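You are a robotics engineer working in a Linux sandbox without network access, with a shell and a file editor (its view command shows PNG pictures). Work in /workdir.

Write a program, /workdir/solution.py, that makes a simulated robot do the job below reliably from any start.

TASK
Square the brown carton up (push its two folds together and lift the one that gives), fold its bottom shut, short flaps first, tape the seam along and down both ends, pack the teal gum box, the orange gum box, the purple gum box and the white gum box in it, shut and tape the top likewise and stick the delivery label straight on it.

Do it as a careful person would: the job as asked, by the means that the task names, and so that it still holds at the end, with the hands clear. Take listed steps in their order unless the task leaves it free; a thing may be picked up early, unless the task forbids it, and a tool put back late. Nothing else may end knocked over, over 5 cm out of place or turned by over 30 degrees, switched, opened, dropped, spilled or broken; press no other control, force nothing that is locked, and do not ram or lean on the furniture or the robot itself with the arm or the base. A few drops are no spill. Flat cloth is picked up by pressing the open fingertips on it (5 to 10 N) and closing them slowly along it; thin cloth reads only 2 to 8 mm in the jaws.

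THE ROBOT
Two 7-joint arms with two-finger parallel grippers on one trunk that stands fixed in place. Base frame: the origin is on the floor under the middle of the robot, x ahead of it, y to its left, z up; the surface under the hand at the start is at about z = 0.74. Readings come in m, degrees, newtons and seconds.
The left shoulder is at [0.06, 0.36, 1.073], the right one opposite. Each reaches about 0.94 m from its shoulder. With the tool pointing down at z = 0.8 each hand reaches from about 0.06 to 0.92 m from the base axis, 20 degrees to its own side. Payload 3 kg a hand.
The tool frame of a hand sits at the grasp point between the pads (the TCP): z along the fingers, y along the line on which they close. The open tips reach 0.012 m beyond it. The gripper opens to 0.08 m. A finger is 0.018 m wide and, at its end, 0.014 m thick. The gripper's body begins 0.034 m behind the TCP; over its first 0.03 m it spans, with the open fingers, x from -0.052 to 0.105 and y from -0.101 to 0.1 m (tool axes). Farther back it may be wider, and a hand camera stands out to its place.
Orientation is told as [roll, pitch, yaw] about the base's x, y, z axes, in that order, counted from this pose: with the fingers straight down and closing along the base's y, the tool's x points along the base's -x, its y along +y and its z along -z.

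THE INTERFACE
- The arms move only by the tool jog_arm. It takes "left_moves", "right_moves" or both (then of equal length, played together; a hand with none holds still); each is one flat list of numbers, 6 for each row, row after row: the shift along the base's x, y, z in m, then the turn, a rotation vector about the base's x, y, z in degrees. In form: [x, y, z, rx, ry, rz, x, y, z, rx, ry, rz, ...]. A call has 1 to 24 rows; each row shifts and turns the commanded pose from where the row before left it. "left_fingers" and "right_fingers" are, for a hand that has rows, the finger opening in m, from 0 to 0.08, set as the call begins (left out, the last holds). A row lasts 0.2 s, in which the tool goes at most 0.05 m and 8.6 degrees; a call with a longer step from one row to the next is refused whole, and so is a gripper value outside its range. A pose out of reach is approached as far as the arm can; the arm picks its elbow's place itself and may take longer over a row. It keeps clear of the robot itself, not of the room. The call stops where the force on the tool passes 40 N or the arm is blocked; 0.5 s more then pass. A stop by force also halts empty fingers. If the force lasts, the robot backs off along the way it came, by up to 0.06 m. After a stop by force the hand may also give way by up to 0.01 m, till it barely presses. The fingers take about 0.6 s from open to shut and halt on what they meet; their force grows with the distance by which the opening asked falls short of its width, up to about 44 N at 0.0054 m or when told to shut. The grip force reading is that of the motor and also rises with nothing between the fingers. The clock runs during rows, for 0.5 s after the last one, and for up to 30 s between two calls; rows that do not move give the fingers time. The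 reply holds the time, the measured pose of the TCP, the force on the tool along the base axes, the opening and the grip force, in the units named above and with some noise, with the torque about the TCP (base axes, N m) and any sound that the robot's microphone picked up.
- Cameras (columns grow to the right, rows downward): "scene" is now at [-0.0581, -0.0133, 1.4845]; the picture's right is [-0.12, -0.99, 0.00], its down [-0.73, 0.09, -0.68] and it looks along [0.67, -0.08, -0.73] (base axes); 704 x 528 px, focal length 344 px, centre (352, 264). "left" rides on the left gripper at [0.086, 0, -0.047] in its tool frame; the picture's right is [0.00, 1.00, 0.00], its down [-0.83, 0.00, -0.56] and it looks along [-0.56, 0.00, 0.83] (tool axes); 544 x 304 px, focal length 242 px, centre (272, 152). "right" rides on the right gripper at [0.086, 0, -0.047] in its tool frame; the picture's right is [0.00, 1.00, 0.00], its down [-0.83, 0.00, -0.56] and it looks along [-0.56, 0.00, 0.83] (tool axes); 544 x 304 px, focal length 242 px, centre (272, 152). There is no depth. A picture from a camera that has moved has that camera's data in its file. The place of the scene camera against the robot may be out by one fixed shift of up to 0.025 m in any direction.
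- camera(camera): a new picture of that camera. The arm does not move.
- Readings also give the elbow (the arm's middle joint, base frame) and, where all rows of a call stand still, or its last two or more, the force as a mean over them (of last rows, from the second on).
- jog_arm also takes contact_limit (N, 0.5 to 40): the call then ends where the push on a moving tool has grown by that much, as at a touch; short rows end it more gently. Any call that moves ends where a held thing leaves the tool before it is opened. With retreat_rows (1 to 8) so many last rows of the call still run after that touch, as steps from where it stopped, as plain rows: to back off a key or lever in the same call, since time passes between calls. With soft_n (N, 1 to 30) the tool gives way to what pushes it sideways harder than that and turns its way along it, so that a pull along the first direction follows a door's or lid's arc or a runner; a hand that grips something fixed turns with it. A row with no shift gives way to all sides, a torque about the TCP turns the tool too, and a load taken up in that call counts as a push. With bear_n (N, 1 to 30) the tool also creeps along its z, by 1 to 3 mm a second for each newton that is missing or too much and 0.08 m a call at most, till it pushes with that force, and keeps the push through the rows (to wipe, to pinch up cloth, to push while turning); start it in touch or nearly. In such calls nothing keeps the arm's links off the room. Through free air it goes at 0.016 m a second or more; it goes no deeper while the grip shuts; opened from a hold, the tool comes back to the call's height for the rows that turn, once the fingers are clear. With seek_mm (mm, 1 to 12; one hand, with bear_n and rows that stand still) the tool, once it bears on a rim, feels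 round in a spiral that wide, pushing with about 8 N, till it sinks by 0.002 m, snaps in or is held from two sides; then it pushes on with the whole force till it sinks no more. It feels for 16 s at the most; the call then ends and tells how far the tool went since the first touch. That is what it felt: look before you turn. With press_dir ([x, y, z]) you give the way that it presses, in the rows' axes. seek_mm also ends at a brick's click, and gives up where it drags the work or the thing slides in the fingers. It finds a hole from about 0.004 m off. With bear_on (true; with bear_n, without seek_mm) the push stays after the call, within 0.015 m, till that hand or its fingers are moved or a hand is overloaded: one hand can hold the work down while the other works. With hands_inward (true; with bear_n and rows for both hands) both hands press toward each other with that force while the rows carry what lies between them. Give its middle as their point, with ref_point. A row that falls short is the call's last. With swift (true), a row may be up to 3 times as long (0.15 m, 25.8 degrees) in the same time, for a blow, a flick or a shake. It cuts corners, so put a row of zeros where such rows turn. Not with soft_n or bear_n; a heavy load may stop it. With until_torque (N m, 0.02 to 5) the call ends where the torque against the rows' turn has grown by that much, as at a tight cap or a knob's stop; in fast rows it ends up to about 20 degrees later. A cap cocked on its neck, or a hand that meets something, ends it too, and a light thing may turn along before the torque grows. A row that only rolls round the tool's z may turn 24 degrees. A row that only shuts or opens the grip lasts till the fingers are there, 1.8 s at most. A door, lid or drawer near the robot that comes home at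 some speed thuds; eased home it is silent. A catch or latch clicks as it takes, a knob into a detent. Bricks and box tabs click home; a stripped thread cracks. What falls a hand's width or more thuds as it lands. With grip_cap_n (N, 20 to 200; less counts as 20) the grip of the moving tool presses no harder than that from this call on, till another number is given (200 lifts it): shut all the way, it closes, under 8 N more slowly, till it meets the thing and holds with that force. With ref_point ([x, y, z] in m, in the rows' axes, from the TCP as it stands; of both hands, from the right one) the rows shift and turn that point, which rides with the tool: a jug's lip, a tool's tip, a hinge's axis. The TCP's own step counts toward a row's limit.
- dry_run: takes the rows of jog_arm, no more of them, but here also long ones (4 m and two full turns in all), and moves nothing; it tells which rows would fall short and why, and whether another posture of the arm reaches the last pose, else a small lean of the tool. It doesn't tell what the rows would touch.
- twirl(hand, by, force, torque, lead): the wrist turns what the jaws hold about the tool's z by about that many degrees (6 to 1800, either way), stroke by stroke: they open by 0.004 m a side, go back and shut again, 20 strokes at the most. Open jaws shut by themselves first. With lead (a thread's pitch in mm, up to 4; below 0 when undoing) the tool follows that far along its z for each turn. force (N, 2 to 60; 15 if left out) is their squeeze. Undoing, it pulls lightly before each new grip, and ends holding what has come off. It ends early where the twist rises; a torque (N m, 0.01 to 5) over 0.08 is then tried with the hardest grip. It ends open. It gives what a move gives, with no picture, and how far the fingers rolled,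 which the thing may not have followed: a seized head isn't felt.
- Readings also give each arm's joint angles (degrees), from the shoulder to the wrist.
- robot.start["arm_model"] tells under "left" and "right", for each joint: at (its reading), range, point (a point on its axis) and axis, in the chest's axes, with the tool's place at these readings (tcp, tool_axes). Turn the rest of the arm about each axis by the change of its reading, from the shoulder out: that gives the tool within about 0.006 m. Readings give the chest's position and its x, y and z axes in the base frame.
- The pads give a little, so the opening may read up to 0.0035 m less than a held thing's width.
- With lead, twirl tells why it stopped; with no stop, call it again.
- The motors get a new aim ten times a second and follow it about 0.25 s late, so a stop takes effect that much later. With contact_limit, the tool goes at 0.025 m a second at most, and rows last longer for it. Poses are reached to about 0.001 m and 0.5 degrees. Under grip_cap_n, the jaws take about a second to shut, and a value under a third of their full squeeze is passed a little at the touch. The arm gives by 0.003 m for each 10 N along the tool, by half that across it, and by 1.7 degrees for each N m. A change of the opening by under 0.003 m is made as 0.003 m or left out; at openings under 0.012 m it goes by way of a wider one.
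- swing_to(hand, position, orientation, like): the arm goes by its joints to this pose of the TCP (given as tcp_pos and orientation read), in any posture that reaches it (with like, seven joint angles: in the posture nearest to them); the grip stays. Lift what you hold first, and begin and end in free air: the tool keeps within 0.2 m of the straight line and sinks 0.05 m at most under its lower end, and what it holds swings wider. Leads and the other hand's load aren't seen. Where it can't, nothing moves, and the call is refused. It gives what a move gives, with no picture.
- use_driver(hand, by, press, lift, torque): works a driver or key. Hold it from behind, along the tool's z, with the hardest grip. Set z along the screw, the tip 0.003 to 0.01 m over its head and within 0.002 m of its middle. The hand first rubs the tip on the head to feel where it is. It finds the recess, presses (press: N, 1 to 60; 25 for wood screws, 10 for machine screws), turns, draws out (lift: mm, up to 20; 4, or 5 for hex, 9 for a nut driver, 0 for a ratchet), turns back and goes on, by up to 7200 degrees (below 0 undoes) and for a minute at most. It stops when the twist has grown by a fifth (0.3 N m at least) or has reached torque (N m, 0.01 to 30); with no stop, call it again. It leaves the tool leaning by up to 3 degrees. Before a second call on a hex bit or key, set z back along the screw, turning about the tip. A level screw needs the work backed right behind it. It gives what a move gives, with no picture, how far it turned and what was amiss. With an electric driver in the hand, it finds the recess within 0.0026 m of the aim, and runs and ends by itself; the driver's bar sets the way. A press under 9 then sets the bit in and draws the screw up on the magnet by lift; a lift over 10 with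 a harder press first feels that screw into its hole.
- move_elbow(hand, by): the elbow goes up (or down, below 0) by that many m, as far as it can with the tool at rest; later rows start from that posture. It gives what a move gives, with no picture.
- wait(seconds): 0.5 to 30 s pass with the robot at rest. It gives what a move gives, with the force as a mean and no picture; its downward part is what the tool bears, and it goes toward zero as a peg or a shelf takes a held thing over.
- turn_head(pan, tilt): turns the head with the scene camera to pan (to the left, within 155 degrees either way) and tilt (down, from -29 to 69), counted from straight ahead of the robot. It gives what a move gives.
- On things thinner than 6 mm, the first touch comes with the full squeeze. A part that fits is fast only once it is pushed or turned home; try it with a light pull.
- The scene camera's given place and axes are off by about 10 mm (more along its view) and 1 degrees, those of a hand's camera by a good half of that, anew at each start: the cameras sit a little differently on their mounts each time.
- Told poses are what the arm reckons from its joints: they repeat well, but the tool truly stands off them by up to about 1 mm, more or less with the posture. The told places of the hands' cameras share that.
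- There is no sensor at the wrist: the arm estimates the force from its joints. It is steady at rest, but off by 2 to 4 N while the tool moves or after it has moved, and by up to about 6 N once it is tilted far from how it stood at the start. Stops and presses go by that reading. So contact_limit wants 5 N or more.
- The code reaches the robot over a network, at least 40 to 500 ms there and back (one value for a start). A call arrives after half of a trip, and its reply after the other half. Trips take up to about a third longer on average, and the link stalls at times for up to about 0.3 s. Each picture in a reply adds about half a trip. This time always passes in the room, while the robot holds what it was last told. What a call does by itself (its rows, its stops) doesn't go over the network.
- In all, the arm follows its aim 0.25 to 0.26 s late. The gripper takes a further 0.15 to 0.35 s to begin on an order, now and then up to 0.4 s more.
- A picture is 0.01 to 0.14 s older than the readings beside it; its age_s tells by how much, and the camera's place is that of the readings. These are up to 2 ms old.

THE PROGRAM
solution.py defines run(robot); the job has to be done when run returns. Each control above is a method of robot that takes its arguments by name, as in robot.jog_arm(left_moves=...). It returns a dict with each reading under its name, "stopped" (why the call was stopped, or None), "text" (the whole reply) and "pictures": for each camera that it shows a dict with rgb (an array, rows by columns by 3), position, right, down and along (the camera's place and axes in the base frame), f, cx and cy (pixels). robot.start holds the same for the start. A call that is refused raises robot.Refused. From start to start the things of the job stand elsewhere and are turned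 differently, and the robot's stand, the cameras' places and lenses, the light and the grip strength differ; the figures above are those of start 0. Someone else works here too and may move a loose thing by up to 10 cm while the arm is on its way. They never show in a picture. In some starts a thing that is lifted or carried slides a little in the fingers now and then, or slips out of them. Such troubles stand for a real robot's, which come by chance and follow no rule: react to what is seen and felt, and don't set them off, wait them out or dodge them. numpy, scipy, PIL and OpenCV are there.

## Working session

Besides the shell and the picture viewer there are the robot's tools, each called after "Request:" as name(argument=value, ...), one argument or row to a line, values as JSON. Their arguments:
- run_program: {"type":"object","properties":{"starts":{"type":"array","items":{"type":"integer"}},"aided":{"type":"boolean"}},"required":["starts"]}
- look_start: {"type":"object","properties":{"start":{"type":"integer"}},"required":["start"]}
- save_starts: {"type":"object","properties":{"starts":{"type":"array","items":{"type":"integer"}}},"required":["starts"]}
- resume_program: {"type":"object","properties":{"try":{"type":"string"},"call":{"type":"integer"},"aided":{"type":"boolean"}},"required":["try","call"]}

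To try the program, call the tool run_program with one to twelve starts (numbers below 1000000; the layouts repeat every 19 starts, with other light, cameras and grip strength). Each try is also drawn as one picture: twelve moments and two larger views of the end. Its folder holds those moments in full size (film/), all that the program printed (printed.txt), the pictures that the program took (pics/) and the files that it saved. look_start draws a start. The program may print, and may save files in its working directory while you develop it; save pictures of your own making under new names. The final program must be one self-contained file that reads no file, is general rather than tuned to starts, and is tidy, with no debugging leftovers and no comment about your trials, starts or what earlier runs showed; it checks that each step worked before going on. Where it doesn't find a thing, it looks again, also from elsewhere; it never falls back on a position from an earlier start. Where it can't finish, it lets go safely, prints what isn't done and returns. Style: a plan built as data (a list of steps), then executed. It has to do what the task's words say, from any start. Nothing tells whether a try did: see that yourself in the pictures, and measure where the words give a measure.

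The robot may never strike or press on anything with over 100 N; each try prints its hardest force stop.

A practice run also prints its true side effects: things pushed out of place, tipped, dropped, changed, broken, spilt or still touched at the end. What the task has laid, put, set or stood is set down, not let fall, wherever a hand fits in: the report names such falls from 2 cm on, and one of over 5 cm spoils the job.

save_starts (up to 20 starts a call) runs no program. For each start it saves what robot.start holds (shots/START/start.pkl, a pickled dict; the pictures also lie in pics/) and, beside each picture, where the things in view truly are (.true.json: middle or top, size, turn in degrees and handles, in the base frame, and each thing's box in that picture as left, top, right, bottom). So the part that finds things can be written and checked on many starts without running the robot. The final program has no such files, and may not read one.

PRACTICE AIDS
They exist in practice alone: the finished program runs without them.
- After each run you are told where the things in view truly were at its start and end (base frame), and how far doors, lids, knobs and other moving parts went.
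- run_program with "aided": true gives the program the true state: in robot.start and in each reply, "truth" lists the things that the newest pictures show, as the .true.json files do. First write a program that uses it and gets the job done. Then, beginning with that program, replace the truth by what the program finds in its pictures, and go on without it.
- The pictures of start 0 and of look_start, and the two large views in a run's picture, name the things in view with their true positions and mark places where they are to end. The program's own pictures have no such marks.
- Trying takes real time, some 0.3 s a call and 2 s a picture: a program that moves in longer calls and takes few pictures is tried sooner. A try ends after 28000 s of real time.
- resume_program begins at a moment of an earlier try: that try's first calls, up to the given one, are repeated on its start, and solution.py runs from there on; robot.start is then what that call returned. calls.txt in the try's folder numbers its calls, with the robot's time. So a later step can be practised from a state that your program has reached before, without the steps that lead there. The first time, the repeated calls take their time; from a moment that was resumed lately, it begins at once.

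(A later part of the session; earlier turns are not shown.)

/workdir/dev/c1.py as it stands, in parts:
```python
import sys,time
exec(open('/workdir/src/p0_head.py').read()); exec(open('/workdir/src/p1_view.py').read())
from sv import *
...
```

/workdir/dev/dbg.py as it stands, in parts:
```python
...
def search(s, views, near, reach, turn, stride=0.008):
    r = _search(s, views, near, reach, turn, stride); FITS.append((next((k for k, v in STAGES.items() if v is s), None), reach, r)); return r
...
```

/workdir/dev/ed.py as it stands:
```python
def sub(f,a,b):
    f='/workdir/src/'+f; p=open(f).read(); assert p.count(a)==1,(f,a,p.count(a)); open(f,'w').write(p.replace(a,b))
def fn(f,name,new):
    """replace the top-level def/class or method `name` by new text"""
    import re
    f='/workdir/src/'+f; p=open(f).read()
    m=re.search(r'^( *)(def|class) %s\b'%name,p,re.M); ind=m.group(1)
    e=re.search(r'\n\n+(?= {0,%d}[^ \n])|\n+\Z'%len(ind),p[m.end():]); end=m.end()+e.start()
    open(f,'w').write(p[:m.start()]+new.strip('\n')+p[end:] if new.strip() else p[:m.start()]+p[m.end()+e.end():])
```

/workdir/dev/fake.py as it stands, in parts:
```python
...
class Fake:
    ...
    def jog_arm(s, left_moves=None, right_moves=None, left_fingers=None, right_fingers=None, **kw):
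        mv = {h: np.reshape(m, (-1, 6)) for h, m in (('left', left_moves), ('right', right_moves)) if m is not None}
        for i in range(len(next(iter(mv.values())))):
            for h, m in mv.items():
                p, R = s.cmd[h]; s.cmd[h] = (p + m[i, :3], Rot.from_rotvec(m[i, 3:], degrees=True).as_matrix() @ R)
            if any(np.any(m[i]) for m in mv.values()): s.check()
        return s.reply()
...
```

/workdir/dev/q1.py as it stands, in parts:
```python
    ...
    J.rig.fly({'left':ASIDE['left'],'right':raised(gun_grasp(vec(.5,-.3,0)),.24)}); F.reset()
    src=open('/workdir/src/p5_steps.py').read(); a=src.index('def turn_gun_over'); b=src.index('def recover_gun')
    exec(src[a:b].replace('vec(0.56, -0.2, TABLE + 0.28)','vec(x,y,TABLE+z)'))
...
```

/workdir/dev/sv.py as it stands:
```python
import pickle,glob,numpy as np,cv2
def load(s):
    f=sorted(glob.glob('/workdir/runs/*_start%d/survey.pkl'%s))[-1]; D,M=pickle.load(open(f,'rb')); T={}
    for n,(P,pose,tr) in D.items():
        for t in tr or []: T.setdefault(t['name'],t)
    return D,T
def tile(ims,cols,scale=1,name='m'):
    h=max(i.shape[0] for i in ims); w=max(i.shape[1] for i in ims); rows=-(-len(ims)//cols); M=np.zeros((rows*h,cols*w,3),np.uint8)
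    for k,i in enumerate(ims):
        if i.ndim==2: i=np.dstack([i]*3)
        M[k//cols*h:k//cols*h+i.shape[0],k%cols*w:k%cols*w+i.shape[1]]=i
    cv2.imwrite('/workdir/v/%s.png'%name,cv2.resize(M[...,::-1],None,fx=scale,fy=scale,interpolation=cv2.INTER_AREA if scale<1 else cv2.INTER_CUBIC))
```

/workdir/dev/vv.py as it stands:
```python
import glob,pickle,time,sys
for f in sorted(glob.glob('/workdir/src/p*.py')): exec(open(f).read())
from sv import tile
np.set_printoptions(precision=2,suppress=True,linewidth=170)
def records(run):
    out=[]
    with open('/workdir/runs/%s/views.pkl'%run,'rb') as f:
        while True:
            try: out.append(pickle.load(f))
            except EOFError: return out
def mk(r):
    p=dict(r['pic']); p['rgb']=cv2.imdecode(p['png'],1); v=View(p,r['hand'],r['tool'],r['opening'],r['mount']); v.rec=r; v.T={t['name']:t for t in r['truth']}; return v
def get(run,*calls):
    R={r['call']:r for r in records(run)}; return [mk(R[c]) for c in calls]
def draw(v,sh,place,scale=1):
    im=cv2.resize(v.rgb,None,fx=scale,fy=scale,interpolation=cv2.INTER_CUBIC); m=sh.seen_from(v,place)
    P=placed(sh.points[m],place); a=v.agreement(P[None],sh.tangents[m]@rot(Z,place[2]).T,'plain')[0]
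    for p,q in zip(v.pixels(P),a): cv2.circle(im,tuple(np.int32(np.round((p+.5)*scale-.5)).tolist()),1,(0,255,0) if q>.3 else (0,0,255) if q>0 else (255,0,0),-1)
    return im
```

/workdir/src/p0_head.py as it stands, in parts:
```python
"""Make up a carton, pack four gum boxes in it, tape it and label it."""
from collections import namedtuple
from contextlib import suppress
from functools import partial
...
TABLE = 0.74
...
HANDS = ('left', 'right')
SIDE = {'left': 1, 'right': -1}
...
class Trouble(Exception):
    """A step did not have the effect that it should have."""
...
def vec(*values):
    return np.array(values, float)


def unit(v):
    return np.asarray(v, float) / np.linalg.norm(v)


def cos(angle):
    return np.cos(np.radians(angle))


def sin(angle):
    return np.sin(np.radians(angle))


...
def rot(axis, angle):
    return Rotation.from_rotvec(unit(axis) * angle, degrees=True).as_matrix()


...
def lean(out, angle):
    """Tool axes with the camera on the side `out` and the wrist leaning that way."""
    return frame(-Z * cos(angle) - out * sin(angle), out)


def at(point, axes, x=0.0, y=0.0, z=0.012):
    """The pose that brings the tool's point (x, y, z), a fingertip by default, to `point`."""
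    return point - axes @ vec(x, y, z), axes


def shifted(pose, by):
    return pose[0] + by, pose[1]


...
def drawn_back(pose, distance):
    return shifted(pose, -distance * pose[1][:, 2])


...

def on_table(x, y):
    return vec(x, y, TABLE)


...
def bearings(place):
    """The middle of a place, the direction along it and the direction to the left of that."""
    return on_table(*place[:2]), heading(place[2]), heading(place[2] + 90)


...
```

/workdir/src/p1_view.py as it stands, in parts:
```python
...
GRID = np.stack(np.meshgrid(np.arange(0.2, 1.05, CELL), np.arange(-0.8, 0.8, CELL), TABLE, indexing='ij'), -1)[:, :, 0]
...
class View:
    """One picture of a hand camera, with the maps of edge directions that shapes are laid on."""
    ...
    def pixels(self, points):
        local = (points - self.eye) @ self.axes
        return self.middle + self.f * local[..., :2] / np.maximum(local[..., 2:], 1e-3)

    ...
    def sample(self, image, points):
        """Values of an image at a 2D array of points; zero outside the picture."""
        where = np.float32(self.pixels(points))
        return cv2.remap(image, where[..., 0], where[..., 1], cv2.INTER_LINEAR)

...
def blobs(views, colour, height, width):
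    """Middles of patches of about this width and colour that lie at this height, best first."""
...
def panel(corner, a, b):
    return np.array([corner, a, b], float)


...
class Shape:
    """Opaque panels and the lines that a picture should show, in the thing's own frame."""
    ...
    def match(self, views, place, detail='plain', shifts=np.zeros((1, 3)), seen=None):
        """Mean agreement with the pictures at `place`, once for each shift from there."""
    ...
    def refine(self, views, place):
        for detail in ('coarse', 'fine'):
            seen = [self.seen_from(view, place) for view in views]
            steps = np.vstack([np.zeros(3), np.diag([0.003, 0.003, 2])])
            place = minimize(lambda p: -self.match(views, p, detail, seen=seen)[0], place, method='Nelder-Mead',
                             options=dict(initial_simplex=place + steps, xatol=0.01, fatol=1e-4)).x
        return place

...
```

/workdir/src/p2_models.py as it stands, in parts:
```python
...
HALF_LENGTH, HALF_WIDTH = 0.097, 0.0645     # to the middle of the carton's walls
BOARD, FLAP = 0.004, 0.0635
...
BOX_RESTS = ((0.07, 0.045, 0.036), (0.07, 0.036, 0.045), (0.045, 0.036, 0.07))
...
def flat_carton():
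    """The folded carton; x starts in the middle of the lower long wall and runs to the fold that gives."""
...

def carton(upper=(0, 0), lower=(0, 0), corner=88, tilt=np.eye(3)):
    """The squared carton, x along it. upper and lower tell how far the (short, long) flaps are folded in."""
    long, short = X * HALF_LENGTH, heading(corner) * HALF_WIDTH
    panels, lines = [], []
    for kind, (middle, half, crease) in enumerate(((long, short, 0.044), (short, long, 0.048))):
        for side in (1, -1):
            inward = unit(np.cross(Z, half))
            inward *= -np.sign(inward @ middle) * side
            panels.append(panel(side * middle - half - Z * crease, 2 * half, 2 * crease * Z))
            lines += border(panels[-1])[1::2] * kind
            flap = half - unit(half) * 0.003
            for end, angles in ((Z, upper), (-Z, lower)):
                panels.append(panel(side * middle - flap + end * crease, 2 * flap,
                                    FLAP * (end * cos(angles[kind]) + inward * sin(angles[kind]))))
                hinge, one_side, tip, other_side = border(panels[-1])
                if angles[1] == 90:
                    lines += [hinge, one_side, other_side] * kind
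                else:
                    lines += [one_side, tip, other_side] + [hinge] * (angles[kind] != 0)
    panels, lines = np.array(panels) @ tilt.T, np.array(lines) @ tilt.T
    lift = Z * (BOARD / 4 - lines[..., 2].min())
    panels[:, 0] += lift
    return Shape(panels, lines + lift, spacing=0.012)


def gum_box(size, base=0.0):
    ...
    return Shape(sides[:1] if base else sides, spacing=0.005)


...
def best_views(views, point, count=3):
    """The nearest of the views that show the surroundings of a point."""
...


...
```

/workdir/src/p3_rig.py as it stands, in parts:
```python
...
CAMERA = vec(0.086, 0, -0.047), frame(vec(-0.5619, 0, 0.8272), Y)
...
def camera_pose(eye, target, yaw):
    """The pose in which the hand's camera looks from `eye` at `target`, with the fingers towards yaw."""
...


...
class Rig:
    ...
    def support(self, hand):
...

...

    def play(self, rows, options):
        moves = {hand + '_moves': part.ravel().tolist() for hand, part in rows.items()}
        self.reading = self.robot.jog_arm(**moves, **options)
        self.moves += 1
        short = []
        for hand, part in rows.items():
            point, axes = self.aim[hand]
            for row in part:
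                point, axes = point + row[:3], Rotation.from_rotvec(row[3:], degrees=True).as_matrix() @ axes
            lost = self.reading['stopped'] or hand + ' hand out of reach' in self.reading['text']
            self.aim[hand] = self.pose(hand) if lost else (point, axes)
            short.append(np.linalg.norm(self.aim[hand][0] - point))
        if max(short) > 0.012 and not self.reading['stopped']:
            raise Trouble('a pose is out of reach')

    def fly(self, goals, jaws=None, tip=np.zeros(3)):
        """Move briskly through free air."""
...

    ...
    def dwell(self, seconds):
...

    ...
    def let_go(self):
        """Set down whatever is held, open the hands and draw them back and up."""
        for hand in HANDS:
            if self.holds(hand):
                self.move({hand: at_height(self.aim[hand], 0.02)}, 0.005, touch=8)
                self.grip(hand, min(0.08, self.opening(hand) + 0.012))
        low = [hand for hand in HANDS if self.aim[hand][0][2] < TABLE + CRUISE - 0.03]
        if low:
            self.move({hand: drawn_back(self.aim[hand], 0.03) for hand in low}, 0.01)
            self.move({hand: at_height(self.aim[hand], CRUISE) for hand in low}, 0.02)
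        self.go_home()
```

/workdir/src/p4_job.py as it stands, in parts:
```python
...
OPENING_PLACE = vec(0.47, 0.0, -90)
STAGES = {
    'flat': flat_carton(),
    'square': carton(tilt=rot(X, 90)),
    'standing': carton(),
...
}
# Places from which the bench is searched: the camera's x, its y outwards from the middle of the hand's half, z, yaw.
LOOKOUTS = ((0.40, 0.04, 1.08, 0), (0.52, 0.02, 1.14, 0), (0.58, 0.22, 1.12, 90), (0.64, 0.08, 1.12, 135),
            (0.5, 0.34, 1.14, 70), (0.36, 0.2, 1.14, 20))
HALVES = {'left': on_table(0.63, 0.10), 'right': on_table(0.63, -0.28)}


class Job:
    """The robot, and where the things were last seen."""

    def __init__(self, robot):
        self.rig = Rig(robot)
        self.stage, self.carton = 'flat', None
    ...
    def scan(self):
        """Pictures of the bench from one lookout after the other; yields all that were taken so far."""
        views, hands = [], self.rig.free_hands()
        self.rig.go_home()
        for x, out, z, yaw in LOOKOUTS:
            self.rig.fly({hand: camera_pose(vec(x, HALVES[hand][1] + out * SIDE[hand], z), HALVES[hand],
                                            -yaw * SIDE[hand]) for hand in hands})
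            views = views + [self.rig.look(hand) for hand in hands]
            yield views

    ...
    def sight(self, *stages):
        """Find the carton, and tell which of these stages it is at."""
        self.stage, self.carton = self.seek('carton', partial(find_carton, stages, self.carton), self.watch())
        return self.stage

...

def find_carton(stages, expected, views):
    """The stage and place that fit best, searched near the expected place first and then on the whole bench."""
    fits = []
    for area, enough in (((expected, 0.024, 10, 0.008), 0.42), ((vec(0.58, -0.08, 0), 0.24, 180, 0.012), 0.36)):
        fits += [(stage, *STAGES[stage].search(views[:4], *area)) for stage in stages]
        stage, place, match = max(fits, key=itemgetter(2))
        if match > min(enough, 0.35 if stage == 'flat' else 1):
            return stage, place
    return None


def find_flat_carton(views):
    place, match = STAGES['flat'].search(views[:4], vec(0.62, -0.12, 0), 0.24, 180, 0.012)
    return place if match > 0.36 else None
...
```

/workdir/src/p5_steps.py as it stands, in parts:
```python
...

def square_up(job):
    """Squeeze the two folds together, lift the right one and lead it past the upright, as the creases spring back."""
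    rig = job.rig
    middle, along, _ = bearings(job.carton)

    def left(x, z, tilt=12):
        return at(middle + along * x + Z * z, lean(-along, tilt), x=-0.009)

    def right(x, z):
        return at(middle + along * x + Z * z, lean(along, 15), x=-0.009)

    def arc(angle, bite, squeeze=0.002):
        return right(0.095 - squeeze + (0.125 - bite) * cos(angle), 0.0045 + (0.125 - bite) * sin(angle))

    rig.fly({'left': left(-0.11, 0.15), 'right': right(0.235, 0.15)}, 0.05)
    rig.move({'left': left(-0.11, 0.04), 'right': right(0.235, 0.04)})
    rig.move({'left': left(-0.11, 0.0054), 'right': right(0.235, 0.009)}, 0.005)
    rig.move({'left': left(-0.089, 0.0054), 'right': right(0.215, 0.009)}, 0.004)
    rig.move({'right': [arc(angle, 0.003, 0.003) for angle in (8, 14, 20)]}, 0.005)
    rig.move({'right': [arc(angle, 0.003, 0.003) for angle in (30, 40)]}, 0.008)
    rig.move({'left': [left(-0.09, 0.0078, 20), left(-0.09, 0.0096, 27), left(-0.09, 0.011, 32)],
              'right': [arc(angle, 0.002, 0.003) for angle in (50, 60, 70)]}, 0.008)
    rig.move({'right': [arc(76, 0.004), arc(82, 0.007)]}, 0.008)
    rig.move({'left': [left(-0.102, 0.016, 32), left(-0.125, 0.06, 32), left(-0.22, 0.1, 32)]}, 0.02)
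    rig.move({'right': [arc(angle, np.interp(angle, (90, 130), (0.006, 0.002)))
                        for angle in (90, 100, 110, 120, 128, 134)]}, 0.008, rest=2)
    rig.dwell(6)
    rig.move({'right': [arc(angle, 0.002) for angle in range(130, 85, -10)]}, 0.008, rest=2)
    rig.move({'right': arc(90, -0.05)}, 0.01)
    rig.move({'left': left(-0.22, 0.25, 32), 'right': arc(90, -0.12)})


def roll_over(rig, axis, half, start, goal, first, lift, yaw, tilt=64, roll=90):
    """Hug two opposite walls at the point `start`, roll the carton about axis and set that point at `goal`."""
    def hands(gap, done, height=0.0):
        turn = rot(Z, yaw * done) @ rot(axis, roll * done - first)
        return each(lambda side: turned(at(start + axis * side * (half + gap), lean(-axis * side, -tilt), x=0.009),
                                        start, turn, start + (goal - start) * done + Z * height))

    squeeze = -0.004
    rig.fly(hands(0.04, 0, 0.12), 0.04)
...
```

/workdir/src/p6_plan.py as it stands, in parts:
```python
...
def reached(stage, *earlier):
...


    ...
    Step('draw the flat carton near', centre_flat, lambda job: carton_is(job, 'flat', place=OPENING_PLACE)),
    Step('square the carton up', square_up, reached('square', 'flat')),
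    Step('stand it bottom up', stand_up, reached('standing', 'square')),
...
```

```bash
cd /workdir/dev; cat > g9.py <<'E'
exec(open('vv.py').read())
R=records('048_start4'); V=[mk(r) for r in R if 22<r['call']<=50]
print([(v.rec['call'],v.hand) for v in V])
p=vec(.471,.571,TABLE+.036)
print([(np.int32(v.pixels(p)).tolist(),float(v.sample(v.clear,p[None,None])[0,0]),float(v.sample(v.colours['orange'],p[None,None])[0,0])) for v in V if v.hand=='left'])
print(blobs(V,'orange',.036,.045)[:5])
near=best_views(V,p); print([v.rec['call'] for v in near])
for size in BOX_RESTS: print(gum_box(size).search(near,vec(.471,.571,0),.025,90,.005))
tile([v.rgb for v in V if v.hand=='left'],3,.7)
E
python3 g9.py
```

```text
[(29, 'left'), (33, 'left'), (34, 'right'), (36, 'left'), (37, 'right'), (39, 'left'), (40, 'right'), (42, 'left'), (43, 'right'), (45, 'left'), (46, 'right'), (48, 'left'), (49, 'right')]
[([1218, -277], 0.0, 0.0), ([727, 64], 0.0, 0.0), ([627, 42], 0.0, 0.0), ([32, -446], 0.0, 0.0), ([-136, -35], 0.0, 0.0), ([284, -315], 0.0, 0.0), ([656, -28], 0.0, 0.0)]
[[ 0.72  0.8   0.74]
 [ 0.73  0.7   0.74]
 [ 0.47  0.51  0.74]
 [ 0.69 -0.4   0.74]
 [ 0.82 -0.46  0.74]]
[]
(array([ 0.45,  0.55, 80.  ]), np.float64(0.0))
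(array([ 0.45,  0.55, 80.  ]), np.float64(0.0))
(array([ 0.45,  0.55, 80.  ]), np.float64(0.0))
```

View /workdir/v/m.png

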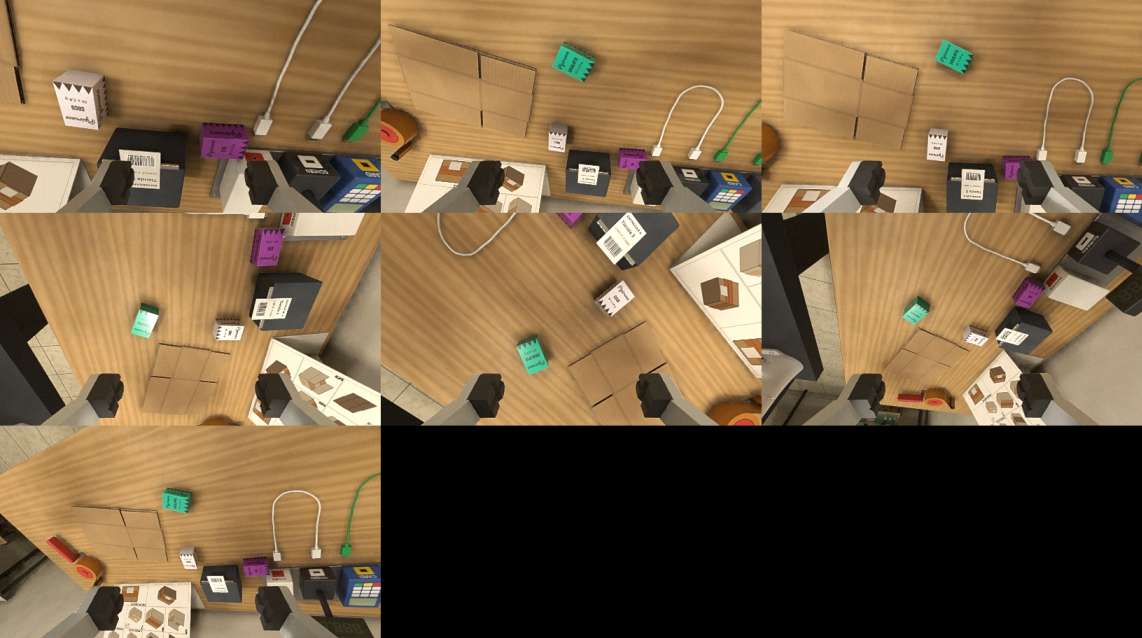

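```bash
cd /workdir/dev; python3 - <<'E'
from ed import *
sub('p4_job.py',"""# Places from which the bench is searched: the camera's x, its y outwards from the middle of the hand's half, z, yaw.
LOOKOUTS = ((0.40, 0.04, 1.08, 0), (0.52, 0.02, 1.14, 0), (0.58, 0.22, 1.12, 90), (0.64, 0.08, 1.12, 135),
            (0.5, 0.34, 1.14, 70), (0.36, 0.2, 1.14, 20))
HALVES = {'left': on_table(0.63, 0.10), 'right': on_table(0.63, -0.28)}
""","""HALVES = {'left': on_table(0.63, 0.10), 'right': on_table(0.63, -0.28)}
# Each hand searches its half of the bench with the camera at (ahead, outwards, up) from the middle of that half,
# aimed at (ahead, outwards), and with the fingers turned inwards by an angle.
LOOKOUTS = (((-0.23, 0.04, 0.34), (0, 0), 0), ((-0.11, 0.02, 0.4), (0, 0), 0),
            ((-0.05, 0.22, 0.38), (0, 0), 90), ((0.01, 0.08, 0.38), (0, 0), 135),
            ((-0.13, 0.34, 0.4), (-0.1, 0.22), 70), ((-0.2, 0.36, 0.42), (-0.08, 0.36), 0),
            ((-0.27, 0.2, 0.4), (-0.17, 0.14), 10))
""")
sub('p4_job.py',"""        for x, out, z, yaw in LOOKOUTS:
            self.rig.fly({hand: camera_pose(vec(x, HALVES[hand][1] + out * SIDE[hand], z), HALVES[hand],
                                            -yaw * SIDE[hand]) for hand in hands})
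""","""        for eye, target, yaw in LOOKOUTS:
            self.rig.fly({hand: camera_pose(*(HALVES[hand] + vec(1, SIDE[hand], 1) * p for p in (eye, (*target, 0))),
                                            -yaw * SIDE[hand]) for hand in hands})
""")
E
cat > g10.py <<'E'
exec(open('vv.py').read())
ims=[];tot=0
for k,(eye,target,yaw) in enumerate(LOOKOUTS):
    for hand in HANDS:
        P,A=camera_pose(*(HALVES[hand]+vec(1,SIDE[hand],1)*p for p in (eye,(*target,0))),-yaw*SIDE[hand]); C=A@CAMERA[1]
        v=View(dict(rgb=np.uint8(np.random.rand(304,544,3)*50+100),f=242,cx=272,cy=152,position=P+A@CAMERA[0],right=C[:,0],down=C[:,1],along=C[:,2]),hand,(P,A),.08,np.zeros(6))
        tot=tot+v.sample(v.clear,GRID+Z*.036)*(np.linalg.norm(GRID-v.eye,axis=2)<.65)
    if k in(3,len(LOOKOUTS)-1):
        for row in np.int32(np.round(tot[:175:12,::-12]))[::-1]: print(''.join('%d'%min(c,9) for c in row))
        print()
E
python3 g10.py; python3 o2.py '[0]' 0
```

```text
0000000000133345555555543331000000
0000001100123456555555654321001100
0000002210124467776777764421012200
0000002222344466688886654443222200
0000002222444566677776665444222200
0000001223444566677776665444322000
0000000233444466688876664444332000
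0000000233444466688886664444331000
0000000133444456677776644444321000
0000000013444435674466534444310000
0000000000222111200002111222000000
0000000000222111100001111222000000
0000000000012111110011111210000000
0000000000001011111111110100000000
0000000000000000110011000000000000

0000001111233345555555543332111100
0000123322323456555555654333223321
0000224432324477776777774423234422
0000324445666688788887976666544423
1100334444766899777778997667444432
1111234446777899777777998777644332
1111233566777799898878997777665332
1111233566777799999999997777664322
1111223466777789999999977777654322
1111223346777767796687767777643322
1111222333555433422223334555333222
1111222333555443322223344555333222
0000001222234333232232333432222100
0000000011123233333333332321110000
0000000011111111322223111111110000

== start 0
0 find the thin  err   0 tab  311 arms  115 obst  235 | L j4:36 j6 43 | R j4:29 j6 31
```

```bash
cd /workdir/runs; for d in 04[3-8]_*; do grep -E "stop:.*passed its" $d/log.txt | while read l; do c=${l%%|*}; step=$(awk -F'|' -v c=$c '$1<=c && /==/{s=$0} END{print s}' $d/log.txt); echo "$d $l" | cut -c1-75; echo "   $step"; grep -E "^($((c-1))|$c) " $d/trace.txt | sed -E 's/T\[[^]]*\] w[0-9.]* g[0-9]* //g' | cut -c1-130; done; done
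```

```text
045_start0 92|194   stop: stopped in row 5 (left hand): the force on the to
   88|185 == 3 square the carton up
91 193 jog | l [476, 120, 754] F[-1, -1, 6] j6=11 | r [471, -247, 758] F[0, 0, -1] j6=18
92 194 jog | l [476, 108, 754] F[0, -2, 0] j6=11 | r [471, -235, 759] F[0, 1, 0] j6=17
045_start4 117|222   stop: stopped in row 5 (left hand): the force on the t
   108|203 == 3 square the carton up
116 221 jog | l [479, 103, 755] F[0, 7, -2] j6=9 | r [477, -127, 877] F[-1, -6, 17] j6=25
117 222 jog | l [479, 143, 776] F[1, 1, 0] j6=14 | r [477, -125, 877] F[3, 2, -1] j6=25
045_start7 115|213   stop: stopped in row 8 (left hand): the force on the t
   112|206 == 3 square the carton up
114 211 jog | l [478, 117, 789] F[1, -2, 1] j6=14 | r [481, -252, 789] F[-1, 1, 2] j6=20
115 213 jog | l [478, 118, 755] F[2, -2, 0] j6=11 | r [482, -252, 759] F[0, 1, 0] j6=19
048_start14 113|256   stop: stopped in row 5 (right hand): the force on the
   107|240 == 3 square the carton up
112 254 jog | l [470, 105, 756] F[-1, 19, 0] j6=9 | r [476, -229, 797] F[4, -19, 2] j6=20
113 256 jog | l [470, 106, 755] F[1, 4, -2] j6=9 | r [476, -218, 819] F[2, -4, 1] j6=21
```

```bash
cd /workdir/dev; python3 - <<'E'
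from ed import *
sub('p0_head.py','from collections import namedtuple\n','import re\nfrom collections import namedtuple\n')
sub('p0_head.py','''def on_table(x, y):''','''def stepped(pose, rows):
    """The poses to which rows of shifts and turns lead."""
    poses = []
    for row in rows:
        pose = pose[0] + row[:3], Rotation.from_rotvec(row[3:], degrees=True).as_matrix() @ pose[1]
        poses.append(pose)
    return poses


def on_table(x, y):''')
fn('p3_rig.py','move','''
    def move(self, paths, step=0.04, turn=7.5, jaws=None, rest=0, touch=None, jolts=2):
        """Take each hand to a pose, or through a list of poses. Tells whether a touch ended the move.

        A slow move that a jolt has stopped is taken up again; a lasting obstacle ends it.
        """
        legs = []
        for hand, path in paths.items():
            poses = [self.aim[hand]] + (path if isinstance(path, list) else [path])
            legs.append([np.r_[b[0] - a[0], Rotation.from_matrix(b[1] @ a[1].T).as_rotvec(degrees=True)]
                         for a, b in zip(poses, poses[1:])])
        legs = np.array(legs)
        sizes = np.linalg.norm(legs.reshape(len(legs), -1, 2, 3), axis=3) / (step, turn)
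        counts = np.ceil(sizes.max((0, 2))).clip(1).astype(int)
        rows = dict(zip(paths, np.pad(np.repeat(legs / counts[:, None], counts, axis=1), ((0, 0), (0, rest), (0, 0)))))
        total = counts.sum() + rest
        ways = {hand: stepped(self.aim[hand], rows.get(hand, np.zeros((total, 6)))) for hand in HANDS}
        options = {} if jaws is None else {hand + '_fingers': jaws for hand in paths}
        if touch:
            options['contact_limit'] = touch
        for first in range(0, total, 24):
            stop = self.play({hand: part[first:first + 24] for hand, part in rows.items()}, options)
            jolt = re.search(r'row (\\d+).* passed its limit', stop)
            if touch and 'changed by as much' in stop:
                return True
            if jolt and jolts and step <= 0.02:
                remaining = {hand: way[first + int(jolt[1]) - 1:] for hand, way in ways.items()}
                return self.move(remaining, step, turn, rest=1, touch=touch, jolts=jolts - 1)
            if stop:
                raise Trouble(stop)
        return False
''')
fn('p3_rig.py','play','''
    def play(self, rows, options):
        """Make one call of the arms; tells why it was stopped, if it was."""
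        moves = {hand + '_moves': part.ravel().tolist() for hand, part in rows.items()}
        self.reading = self.robot.jog_arm(**moves, **options)
        self.moves += 1
        stop = self.reading['stopped'] or ''
        self.aim.update({hand: stepped(self.aim[hand], part)[-1] for hand, part in rows.items()})
        for hand in HANDS:
            if stop or hand + ' hand out of reach' in self.reading['text']:
                short = np.linalg.norm(self.aim[hand][0] - self.pose(hand)[0])
                self.aim[hand] = self.pose(hand)
                stop = stop or 'a pose is out of reach' * bool(short > 0.012)
        return stop
''')
sub('p3_rig.py','''        if low:
            self.move({hand: drawn_back(self.aim[hand], 0.03) for hand in low}, 0.01)
''','''        if len(low) == 2:
            apart = unit((self.aim['left'][0] - self.aim['right'][0]) * (1, 1, 0)) * 0.025
            self.move({hand: shifted(self.aim[hand], apart * SIDE[hand]) for hand in low}, 0.01)
        if low:
            self.move({hand: drawn_back(self.aim[hand], 0.03) for hand in low}, 0.01)
''')
sub('p2_models.py','''def carton(upper=(0, 0), lower=(0, 0), corner=88, tilt=np.eye(3)):
    """The squared carton, x along it. upper and lower tell how far the (short, long) flaps are folded in."""''','''def carton(upper=(0, 0), lower=(0, 0), corner=88, tilt=np.eye(3), ahead=0.0):
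    """The opened carton, x along it. upper and lower tell how far the (short, long) flaps are folded in."""''')
sub('p2_models.py','''    lift = Z * (BOARD / 4 - lines[..., 2].min())
    panels[:, 0] += lift
    return Shape(panels, lines + lift, spacing=0.012)''','''    shift = vec(ahead, 0, BOARD / 4 - lines[..., 2].min())
    panels[:, 0] += shift
    return Shape(panels, lines + shift, spacing=0.012)''')
sub('p4_job.py','''STAGES = {
    'flat': flat_carton(),
''','''AJAR = {f'{angle} degrees open': angle for angle in range(8, 72, 7)}
STAGES = {
    'flat': flat_carton(),
    **{name: carton(corner=angle, tilt=rot(X, 90), ahead=HALF_WIDTH * cos(angle)) for name, angle in AJAR.items()},
''')
E
grep -h -B1 "== 4" ../runs/04[58]*/log.txt | grep sight | cut -c1-170
cat > g11.py <<'E'
exec(open('vv.py').read())
R=records('048_start14'); V=[mk(r) for r in R if 117<r['call']<=122][:2]; print([v.rec['call'] for v in V])
for st in ['flat',*AJAR,'square']:
    t=time.process_time(); print(st,*STAGES[st].search(V,vec(.469,.083,-90),.024,10),*STAGES[st].search(V,vec(.472,0,-90),.12,15,.012),round(time.process_time()-t,1))
for run in ('048_start0','048_start13'):
    R=records(run); V=[mk(r) for r in R if r['tag']==3]
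    for vs in (V[:2],V[-2:]): print(run,[round(STAGES[st].search(vs,vec(.475,0,-90),.024,10)[1],2) for st in ['flat',*AJAR,'square']])
E
python3 g11.py | sed 's/np.float64//g'
```

```text
115|249    sight square 0.51 [474.1, 1.9, -90.7] flat 0.10  | C[0.474, -0.003, 0.742] y-91.0 t0 bw=89 lw=91 rw=91
123|240    sight square 0.51 [472.8, -0.8, -90.5] flat 0.12  | C[0.472, -0.005, 0.742] y-91.0 t0 bw=89 lw=91 rw=91
108|207    sight square 0.47 [471.5, -1.2, -89.6] flat 0.10  | C[0.472, -0.004, 0.742] y-90.0 t0 bw=89 lw=91 rw=91
136|283    sight square 0.44 [476.8, -2.5, -92.3] flat 0.09  | C[0.477, -0.006, 0.742] y-93.0 t0 bw=89 lw=91 rw=91
109|212    sight square 0.53 [483.9, -2.1, -92.5] flat 0.10  | C[0.485, -0.005, 0.742] y-93.0 t0 bw=89 lw=91 rw=91
138|263    sight square 0.47 [479.8, -5.0, -89.2] flat 0.10  | C[0.481, -0.008, 0.742] y-90.0 t0 bw=89 lw=91 rw=91
120|242    sight square 0.45 [475.8, 0.7, -94.9] flat 0.09  | C[0.476, -0.003, 0.742] y-95.0 t0 bw=89 lw=91 rw=91
107|232    sight square 0.51 [474.0, 3.4, -90.6] flat 0.10  | C[0.475, -0.001, 0.742] y-91.0 t0 bw=89 lw=91 rw=91
108|222    sight square 0.46 [475.9, -1.3, -90.5] flat 0.09  | C[0.476, -0.004, 0.742] y-91.0 t0 bw=89 lw=91 rw=91
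108|238    sight square 0.45 [479.0, -8.9, -89.3] flat 0.11  | C[0.479, -0.011, 0.742] y-90.0 t0 bw=89 lw=91 rw=91
127|259    sight square 0.45 [478.7, 1.9, -90.8] flat 0.12  | C[0.478, -0.003, 0.742] y-91.0 t0 bw=89 lw=91 rw=91
108|207    sight square 0.44 [475.6, -0.7, -88.6] flat 0.09  | C[0.476, -0.004, 0.742] y-89.0 t0 bw=89 lw=91 rw=91
138|280    sight square 0.45 [471.0, 0.6, -91.5] flat 0.11  | C[0.471, -0.002, 0.742] y-92.0 t0 bw=89 lw=91 rw=91
[118, 119]
flat [  0.47   0.12 -89.2 ] 0.1923619695339874 [  0.47  -0.   -87.73] 0.39509403000360965 0.3
8 degrees open [  0.47   0.13 -89.78] 0.13961697074163992 [  0.47   0.   -88.02] 0.3757462815061796 0.4
15 degrees open [  0.48   0.1  -89.98] 0.09425123339797717 [  0.47  -0.   -89.02] 0.34481625297159646 0.3
22 degrees open [  0.48   0.08 -90.08] 0.10885041810147694 [  0.47  -0.   -88.92] 0.297830086674975 0.3
29 degrees open [  0.48   0.07 -89.95] 0.08797338830583569 [  0.47  -0.   -89.2 ] 0.2439742564826711 0.3
36 degrees open [  0.46   0.12 -91.03] 0.09717351674505603 [  0.47  -0.   -88.87] 0.21611050017650169 0.3
43 degrees open [  0.46   0.   -91.9 ] 0.18855930508247312 [  0.47  -0.   -88.78] 0.22454335109173332 0.3
50 degrees open [  0.47   0.11 -90.34] 0.16188524842576982 [  0.47  -0.   -88.67] 0.24154926236607652 0.3
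57 degrees open [  0.46   0.1  -88.72] 0.16192571944746187 [  0.47  -0.   -88.83] 0.25484775406692123 0.3
64 degrees open [  0.46   0.08 -89.52] 0.1680873612685173 [  0.47  -0.   -88.74] 0.20402639270289008 0.3
71 degrees open [  0.45   0.07 -88.47] 0.1938266333516064 [  0.47  -0.14 -92.05] 0.1968678561956755 0.3
square [  0.46   0.08 -90.44] 0.12132704199818886 [  0.46  -0.11 -93.78] 0.12961405184708474 0.3
048_start0 [(0.1), (0.16), (0.16), (0.2), (0.13), (0.12), (0.13), (0.14), (0.15), (0.17), (0.34), (0.51)]
048_start0 [(0.1), (0.16), (0.16), (0.2), (0.13), (0.12), (0.13), (0.14), (0.15), (0.17), (0.34), (0.51)]
048_start13 [(0.09), (0.2), (0.17), (0.23), (0.23), (0.11), (0.12), (0.12), (0.18), (0.19), (0.35), (0.44)]
048_start13 [(0.09), (0.2), (0.17), (0.23), (0.23), (0.11), (0.12), (0.12), (0.18), (0.19), (0.35), (0.44)]
```

```bash
cd /workdir/dev; cat > g11.py <<'E'
exec(open('vv.py').read())
R=records('048_start14'); print([(r['call'],r['hand'][0]) for r in R if r['tag']==3][:12]); V=[mk(r) for r in R if 117<r['call']<=122][:2]
print(V[0].T.get('brown carton'),V[0].T.get('brown carton left wall'))
tile([draw(v,STAGES['43 degrees open'],vec(.469,.083,-89)) for v in V],2)
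E
python3 g11.py
```

```text
[(118, 'l'), (119, 'r'), (136, 'l'), (137, 'r'), (139, 'l'), (140, 'r'), (142, 'l'), (143, 'r'), (145, 'l'), (146, 'r'), (148, 'l'), (149, 'r')]
{'name': 'brown carton', 'centre': [0.474, -0.001, 0.742], 'size': [0.19, 0.096, 0.004], 'yaw': -89.0, 'tilt': 0, 'foot_top_z': [0.74, 0.743]} {'name': 'brown carton left wall', 'centre': [0.473, 0.033, 0.754], 'moves': 'turns', 'axis': [-1.0, -0.02, 0.0], 'pivot': [0.474, -0.03, 0.76], 'now': 7.4, 'shut_open': [90.0, 0.0]}
```

View /workdir/v/m.png

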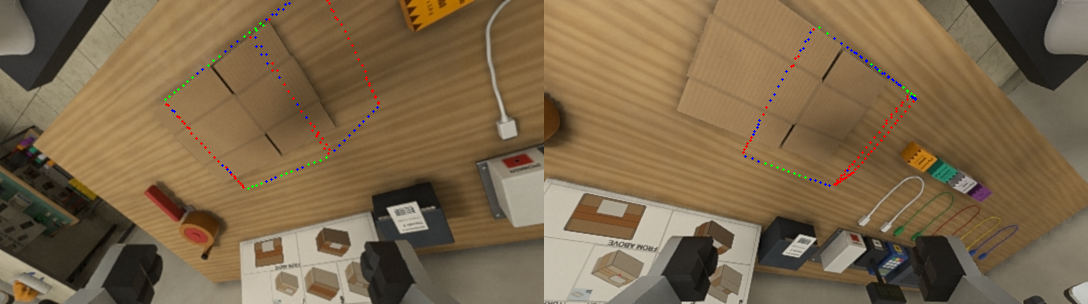

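```bash
cd /workdir/runs; awk '$1>=120 && $1<=135' 048_start14/trace.txt | sed -E 's/T\[[^]]*\] w[0-9.]* g[0-9]* //g' | cut -c1-130; echo; awk '$1>=92 && $1<=104' 048_start0/trace.txt | sed -E 's/T\[[^]]*\] w[0-9.]* g[0-9]* //g' | cut -c1-130 | tail -8; cd ../dev; cat > g11.py <<'E'
exec(open('vv.py').read())
V=get('048_start14',136,137)
print([round(STAGES[st].search(V,vec(.472,0,-90),.12,15,.012)[1],2) for st in ['flat',*AJAR,'square']])
print([STAGES[st].search(V,vec(.472,0,-90),.12,15,.012)[0] for st in list(AJAR)[4:6]])
E
python3 g11.py | sed 's/np.float64//g'
```

```text
120 272 jog | l [468, 121, 900] F[0, 0, -2] j6=27 | r [483, -248, 899] F[1, 0, 0] j6=31
121 274 jog | l [468, 120, 790] F[1, -1, -2] j6=12 | r [482, -247, 789] F[2, 0, 0] j6=21
122 276 jog | l [468, 120, 756] F[0, 0, -4] j6=8 | r [483, -247, 759] F[1, 1, 1] j6=19
123 278 jog | l [468, 103, 756] F[-2, 14, 0] j6=9 | r [483, -232, 759] F[3, -10, 0] j6=18
124 281 jog | l [468, 103, 756] F[-2, 11, -3] j6=9 | r [483, -223, 797] F[4, -8, 3] j6=20
125 283 jog | l [468, 101, 755] F[-1, 5, -4] j6=9 | r [482, -199, 833] F[4, -4, 2] j6=23
126 286 jog | l [469, 104, 757] F[-1, 2, -5] j6=6 | r [479, -147, 870] F[3, -2, 0] j6=25
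127 288 jog | l [469, 104, 758] F[-2, 4, -6] j6=7 | r [478, -123, 870] F[4, -6, 2] j6=25
128 291 jog | l [464, 233, 846] F[0, -2, -4] j6=29 | r [478, -122, 871] F[2, 0, 1] j6=25
129 296 jog | l [464, 233, 846] F[0, 0, -4] j6=29 | r [474, -20, 842] F[1, 1, 0] j6=22
130 303 wai | l [464, 233, 846] F[0, -1, -4] j6=29 | r [474, -20, 842] F[1, 1, 0] j6=22
131 307 jog | l [464, 233, 846] F[1, -1, -3] j6=29 | r [477, -105, 876] F[1, 0, 0] j6=25
132 309 jog | l [464, 233, 846] F[1, -1, -3] j6=29 | r [477, -105, 928] F[1, 2, 0] j6=32
133 311 jog | l [463, 233, 996] F[1, 0, -4] j6=54 | r [477, -105, 998] F[3, 2, 0] j6=41
134 314 jog | l [426, 141, 1119] F[2, 1, -3] j6=78 | r [427, -141, 1117] F[1, 2, 1] j6=66
135 317 swi | l [427, 142, 1118] F[2, 1, -2] j6=66 | r [427, -141, 1117] F[1, 0, 0] j6=66

97 204 jog | l [474, 108, 758] F[-1, 3, -4] j6=11 | r [473, -122, 878] F[-1, -7, 14] j6=24
98 207 jog | l [476, 236, 847] F[-1, -3, 0] j6=31 | r [473, -121, 878] F[-1, -4, 14] j6=24
99 212 jog | l [476, 236, 846] F[0, -3, 0] j6=31 | r [474, -18, 844] F[0, -2, 4] j6=21
100 219 wai | l [476, 236, 846] F[0, -3, 0] j6=31 | r [474, -18, 844] F[0, -2, 4] j6=21
101 222 jog | l [476, 236, 846] F[0, -3, 0] j6=31 | r [472, -104, 878] F[-1, 1, 2] j6=24
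102 224 jog | l [476, 236, 846] F[-1, -4, 1] j6=31 | r [472, -104, 928] F[0, 0, -1] j6=30
103 226 jog | l [475, 236, 996] F[1, -3, -2] j6=54 | r [472, -104, 998] F[0, 2, -1] j6=40
104 229 jog | l [427, 142, 1119] F[2, -3, 0] j6=76 | r [428, -142, 1118] F[-1, 0, 0] j6=66
[(0.16), (0.15), (0.17), (0.18), (0.21), (0.35), (0.44), (0.29), (0.23), (0.22), (0.2), (0.16)]
[array([  0.47,   0.1 , -88.75]), array([  0.47,   0.08, -88.7 ])]
```

```bash
cd /workdir/dev; python3 - <<'E'
from ed import *
sub('p2_models.py',', tilt=np.eye(3), ahead=0.0):',', tilt=np.eye(3)):')
sub('p2_models.py','''    shift = vec(ahead, 0, BOARD / 4 - lines[..., 2].min())
    panels[:, 0] += shift
    return Shape(panels, lines + shift, spacing=0.012)''','''    lift = Z * (BOARD / 4 - lines[..., 2].min())
    panels[:, 0] += lift
    return Shape(panels, lines + lift, spacing=0.012)''')
sub('p2_models.py','''def carton(upper''','''def ajar_carton(angle):
    """The carton lying as the flat one does, but with its short walls raised by an angle."""
    hinge, long = vec(-0.095, 0, BOARD), X * 0.19
    short, out = vec(cos(angle), 0, sin(angle)) * 0.125, vec(-sin(angle), 0, cos(angle)) * BOARD
    walls = ((hinge, long, 0.048), (hinge + short + Z * BOARD, long, 0.048),
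             (hinge + out, short, 0.044), (hinge + long - out, short, 0.044))
    return Shape([panel(start - Y * (crease + FLAP), side, 2 * Y * (crease + FLAP)) for start, side, crease in walls],
                 spacing=0.012)


def carton(upper''')
sub('p4_job.py',"carton(corner=angle, tilt=rot(X, 90), ahead=HALF_WIDTH * cos(angle))","ajar_carton(angle)")
sub('p4_job.py',"range(8, 72, 7)","range(9, 72, 7)")
E
cat > g11.py <<'E'
exec(open('vv.py').read())
def est(V,near):
    fits=[(st,*STAGES[st].search(V,near,.024,10)) for st in ['flat',*AJAR,'square']]
    st,p,m=max(fits,key=itemgetter(2)); out='%s %.2f %s'%(st,m,np.round(p*(1e3,1e3,1),1))
    a0=AJAR.get(st,4)
    if st!='square':
        f=[]
        for a in np.arange(max(1,a0-6),a0+6.1,1):
            sh=ajar_carton(a); q=sh.refine(V,p); f.append((sh.match(V,q,'fine')[0],a,q))
        b=max(f,key=itemgetter(0)); out+=' -> %.0f %s '%(b[1],np.round(b[2]*(1e3,1e3,1),1))+str([round(float(x[0]),2) for x in f])
    T={}
    for v in V: T.update(v.T)
    print(out,'| truth',T['brown carton']['centre'] if 'brown carton' in T else None,[t['now'] for n,t in T.items() if 'wall' in n][:1])
est(get('048_start14',118,119),vec(.472,0,-90))
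est(get('048_start14',136,137),vec(.472,.08,-90))
for run in ('048_start0','048_start13','048_start1','048_start9','048_start10'):
    R=records(run); est([mk(r) for r in R if r['tag']==2][-2:],vec(.475,0,-90))
est([mk(r) for r in R if r['tag']==3][-2:],vec(.475,0,-90))
E
python3 g11.py | sed 's/np.float64//g'
```

```text
9 degrees open 0.42 [472.5  -1.4 -89. ] -> 6 [472.8  -3.1 -88.5] [0.18, 0.18, 0.19, 0.19, 0.19, 0.18, 0.18, 0.18, 0.17, 0.15, 0.14, 0.12, 0.12] | truth [0.474, -0.001, 0.742] [172.6]
37 degrees open 0.43 [467.1  88.1 -88. ] -> 41 [466.8  81.3 -88.3] [0.12, 0.13, 0.14, 0.15, 0.15, 0.16, 0.16, 0.16, 0.16, 0.16, 0.17, 0.16, 0.15] | truth [0.469, 0.083, 0.742] [140.3]
flat 0.43 [473.1   1.6 -90.8] -> 2 [473.3  -1.  -91.4] [0.15, 0.17, 0.16, 0.16, 0.16, 0.15, 0.14, 0.12, 0.1, 0.1] | truth [0.474, 0.001, 0.742] [178.0]
flat 0.40 [475.6  -1.3 -88.8] -> 3 [475.3  -1.3 -89.1] [0.16, 0.16, 0.16, 0.16, 0.15, 0.14, 0.13, 0.11, 0.09, 0.09] | truth [0.476, 0.0, 0.742] [178.0]
flat 0.45 [475.4  -1.8 -90.8] -> 2 [475.5  -4.4 -91.2] [0.19, 0.19, 0.19, 0.19, 0.18, 0.17, 0.16, 0.15, 0.14, 0.13] | truth [0.475, -0.001, 0.742] [178.0]
flat 0.45 [471.4   0.8 -91.6] -> 2 [472.   -1.3 -91.9] [0.19, 0.2, 0.19, 0.19, 0.19, 0.18, 0.17, 0.15, 0.14, 0.13] | truth [0.472, 0.003, 0.742] [178.0]
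flat 0.47 [478.8  -8.5 -89.8] -> 2 [479.9 -11.2 -90.6] [0.19, 0.19, 0.18, 0.18, 0.18, 0.17, 0.16, 0.15, 0.14, 0.13] | truth [0.479, -0.006, 0.742] [178.0]
square 0.45 [479.   -8.9 -89.3] | truth [0.479, -0.011, 0.742] [89.2]
```

```bash
cd /workdir/dev; python3 - <<'E'
from ed import *
fn('p5_steps.py','square_up','''
def square_up(job):
    """Squeeze the two folds together, lift the right one and lead it past the upright, as the creases spring back."""
    rig = job.rig
    middle, along, _ = bearings(job.carton)
    start = max(2, AJAR.get(job.stage, 0) - 7)

    def left(x, z, tilt=32):
        return at(middle + along * x + Z * z, lean(-along, tilt), x=-0.009)

    def right(angle, bite, out=0.0, up=0.0):
        """The right fingertips `bite` within the arc that the fold runs on."""
        fold = along * (0.093 + out) + Z * (0.0046 + up) + (0.125 - bite) * (along * cos(angle) + Z * sin(angle))
        return at(middle + fold, lean(along, 15), x=-0.009)

    def both(angles, out=0.0, up=0.0):
        knots = (40, 50, 60, 70)
        return {'left': [left(-0.089 - out, np.interp(angle, knots, (0.0054, 0.0078, 0.0096, 0.011)) + up,
                              np.interp(angle, knots, (12, 20, 27, 32))) for angle in angles],
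                'right': [right(angle, np.interp(angle, (40, 50), (0.003, 0.002)), out - 0.001, up) for angle in angles]}

    rig.fly({hand: path[0] for hand, path in both([start], 0.021, 0.145).items()}, 0.05)
    if job.stage in AJAR:       # press its top down to a known height, at which the stiff creases keep it
        rig.move({'right': [right(start + 12, 0, -0.02, 0.03), right(start + 12, 0, -0.02), right(start, 0, -0.02, 0.002),
                            right(start, 0, -0.02, 0.03)]}, 0.008)
    rig.move(both([start], 0.021, 0.033))
    rig.move(both([start], 0.021), 0.005)
    rig.move(both([start]), 0.004)
    for angles, step in (((8, 14, 20), 0.005), ((30, 40, 50, 60, 70), 0.008)):
        if start < angles[-1]:
            rig.move(both([angle for angle in angles if angle > start]), step)
    rig.move({'right': [right(76, 0.004), right(82, 0.007)]}, 0.008)
    if rig.support('right') < 7:
        rig.move({'right': [right(angle, 0) for angle in (70, 55, 40)]}, 0.008)
        raise Trouble('the fold has slipped off the fingertips')
    rig.move({'left': [left(-0.102, 0.016), left(-0.125, 0.06), left(-0.22, 0.1)]}, 0.02)
    rig.move({'right': [right(angle, np.interp(angle, (90, 130), (0.006, 0.002)))
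                        for angle in (90, 100, 110, 120, 128, 134)]}, 0.008, rest=2)
    rig.dwell(6)
    rig.move({'right': [right(angle, 0.002) for angle in range(130, 85, -10)]}, 0.008, rest=2)
    rig.move({'right': right(90, -0.05)}, 0.01)
    rig.move({'left': left(-0.22, 0.25), 'right': right(90, -0.12)})
''')
sub('p6_plan.py',"reached('square', 'flat')","reached('square', 'flat', *AJAR)")
fn('p4_job.py','find_carton','''
def find_carton(stages, expected, views):
    """The stage and place that fit best, searched ever farther from the expected place."""
    fits = []
    for area, enough in (((expected, 0.024, 10, 0.008), 0.42), ((expected, 0.12, 20, 0.012), 0.38),
                         ((vec(0.55, 0, 0), 0.24, 180, 0.012), 0.35)):
        fits += [(stage, *STAGES[stage].search(views[-4:], *area)) for stage in stages]
        stage, place, match = max(fits, key=itemgetter(2))
        if match > (0.35 if stage == 'flat' else enough):
            return stage, place
        stages = [stage for stage, _, _ in sorted(fits, key=itemgetter(2))[-3:]] if len(stages) > 3 else stages
    return None
''')
E
sed -n '/^def find_carton/,/^def survey/p' ../src/p4_job.py
```

```text
def find_carton(stages, expected, views):
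    """The stage and place that fit best, searched ever farther from the expected place."""
    fits = []
    for area, enough in (((expected, 0.024, 10, 0.008), 0.42), ((expected, 0.12, 20, 0.012), 0.38),
                         ((vec(0.55, 0, 0), 0.24, 180, 0.012), 0.35)):
        fits += [(stage, *STAGES[stage].search(views[-4:], *area)) for stage in stages]
        stage, place, match = max(fits, key=itemgetter(2))
        if match > (0.35 if stage == 'flat' else enough):
            return stage, place
        stages = [stage for stage, _, _ in sorted(fits, key=itemgetter(2))[-3:]] if len(stages) > 3 else stages
    return None


def find_flat_carton(views):
    place, match = STAGES['flat'].search(views[:4], vec(0.62, -0.12, 0), 0.24, 180, 0.012)
    return place if match > 0.36 else None


def survey(job):
```

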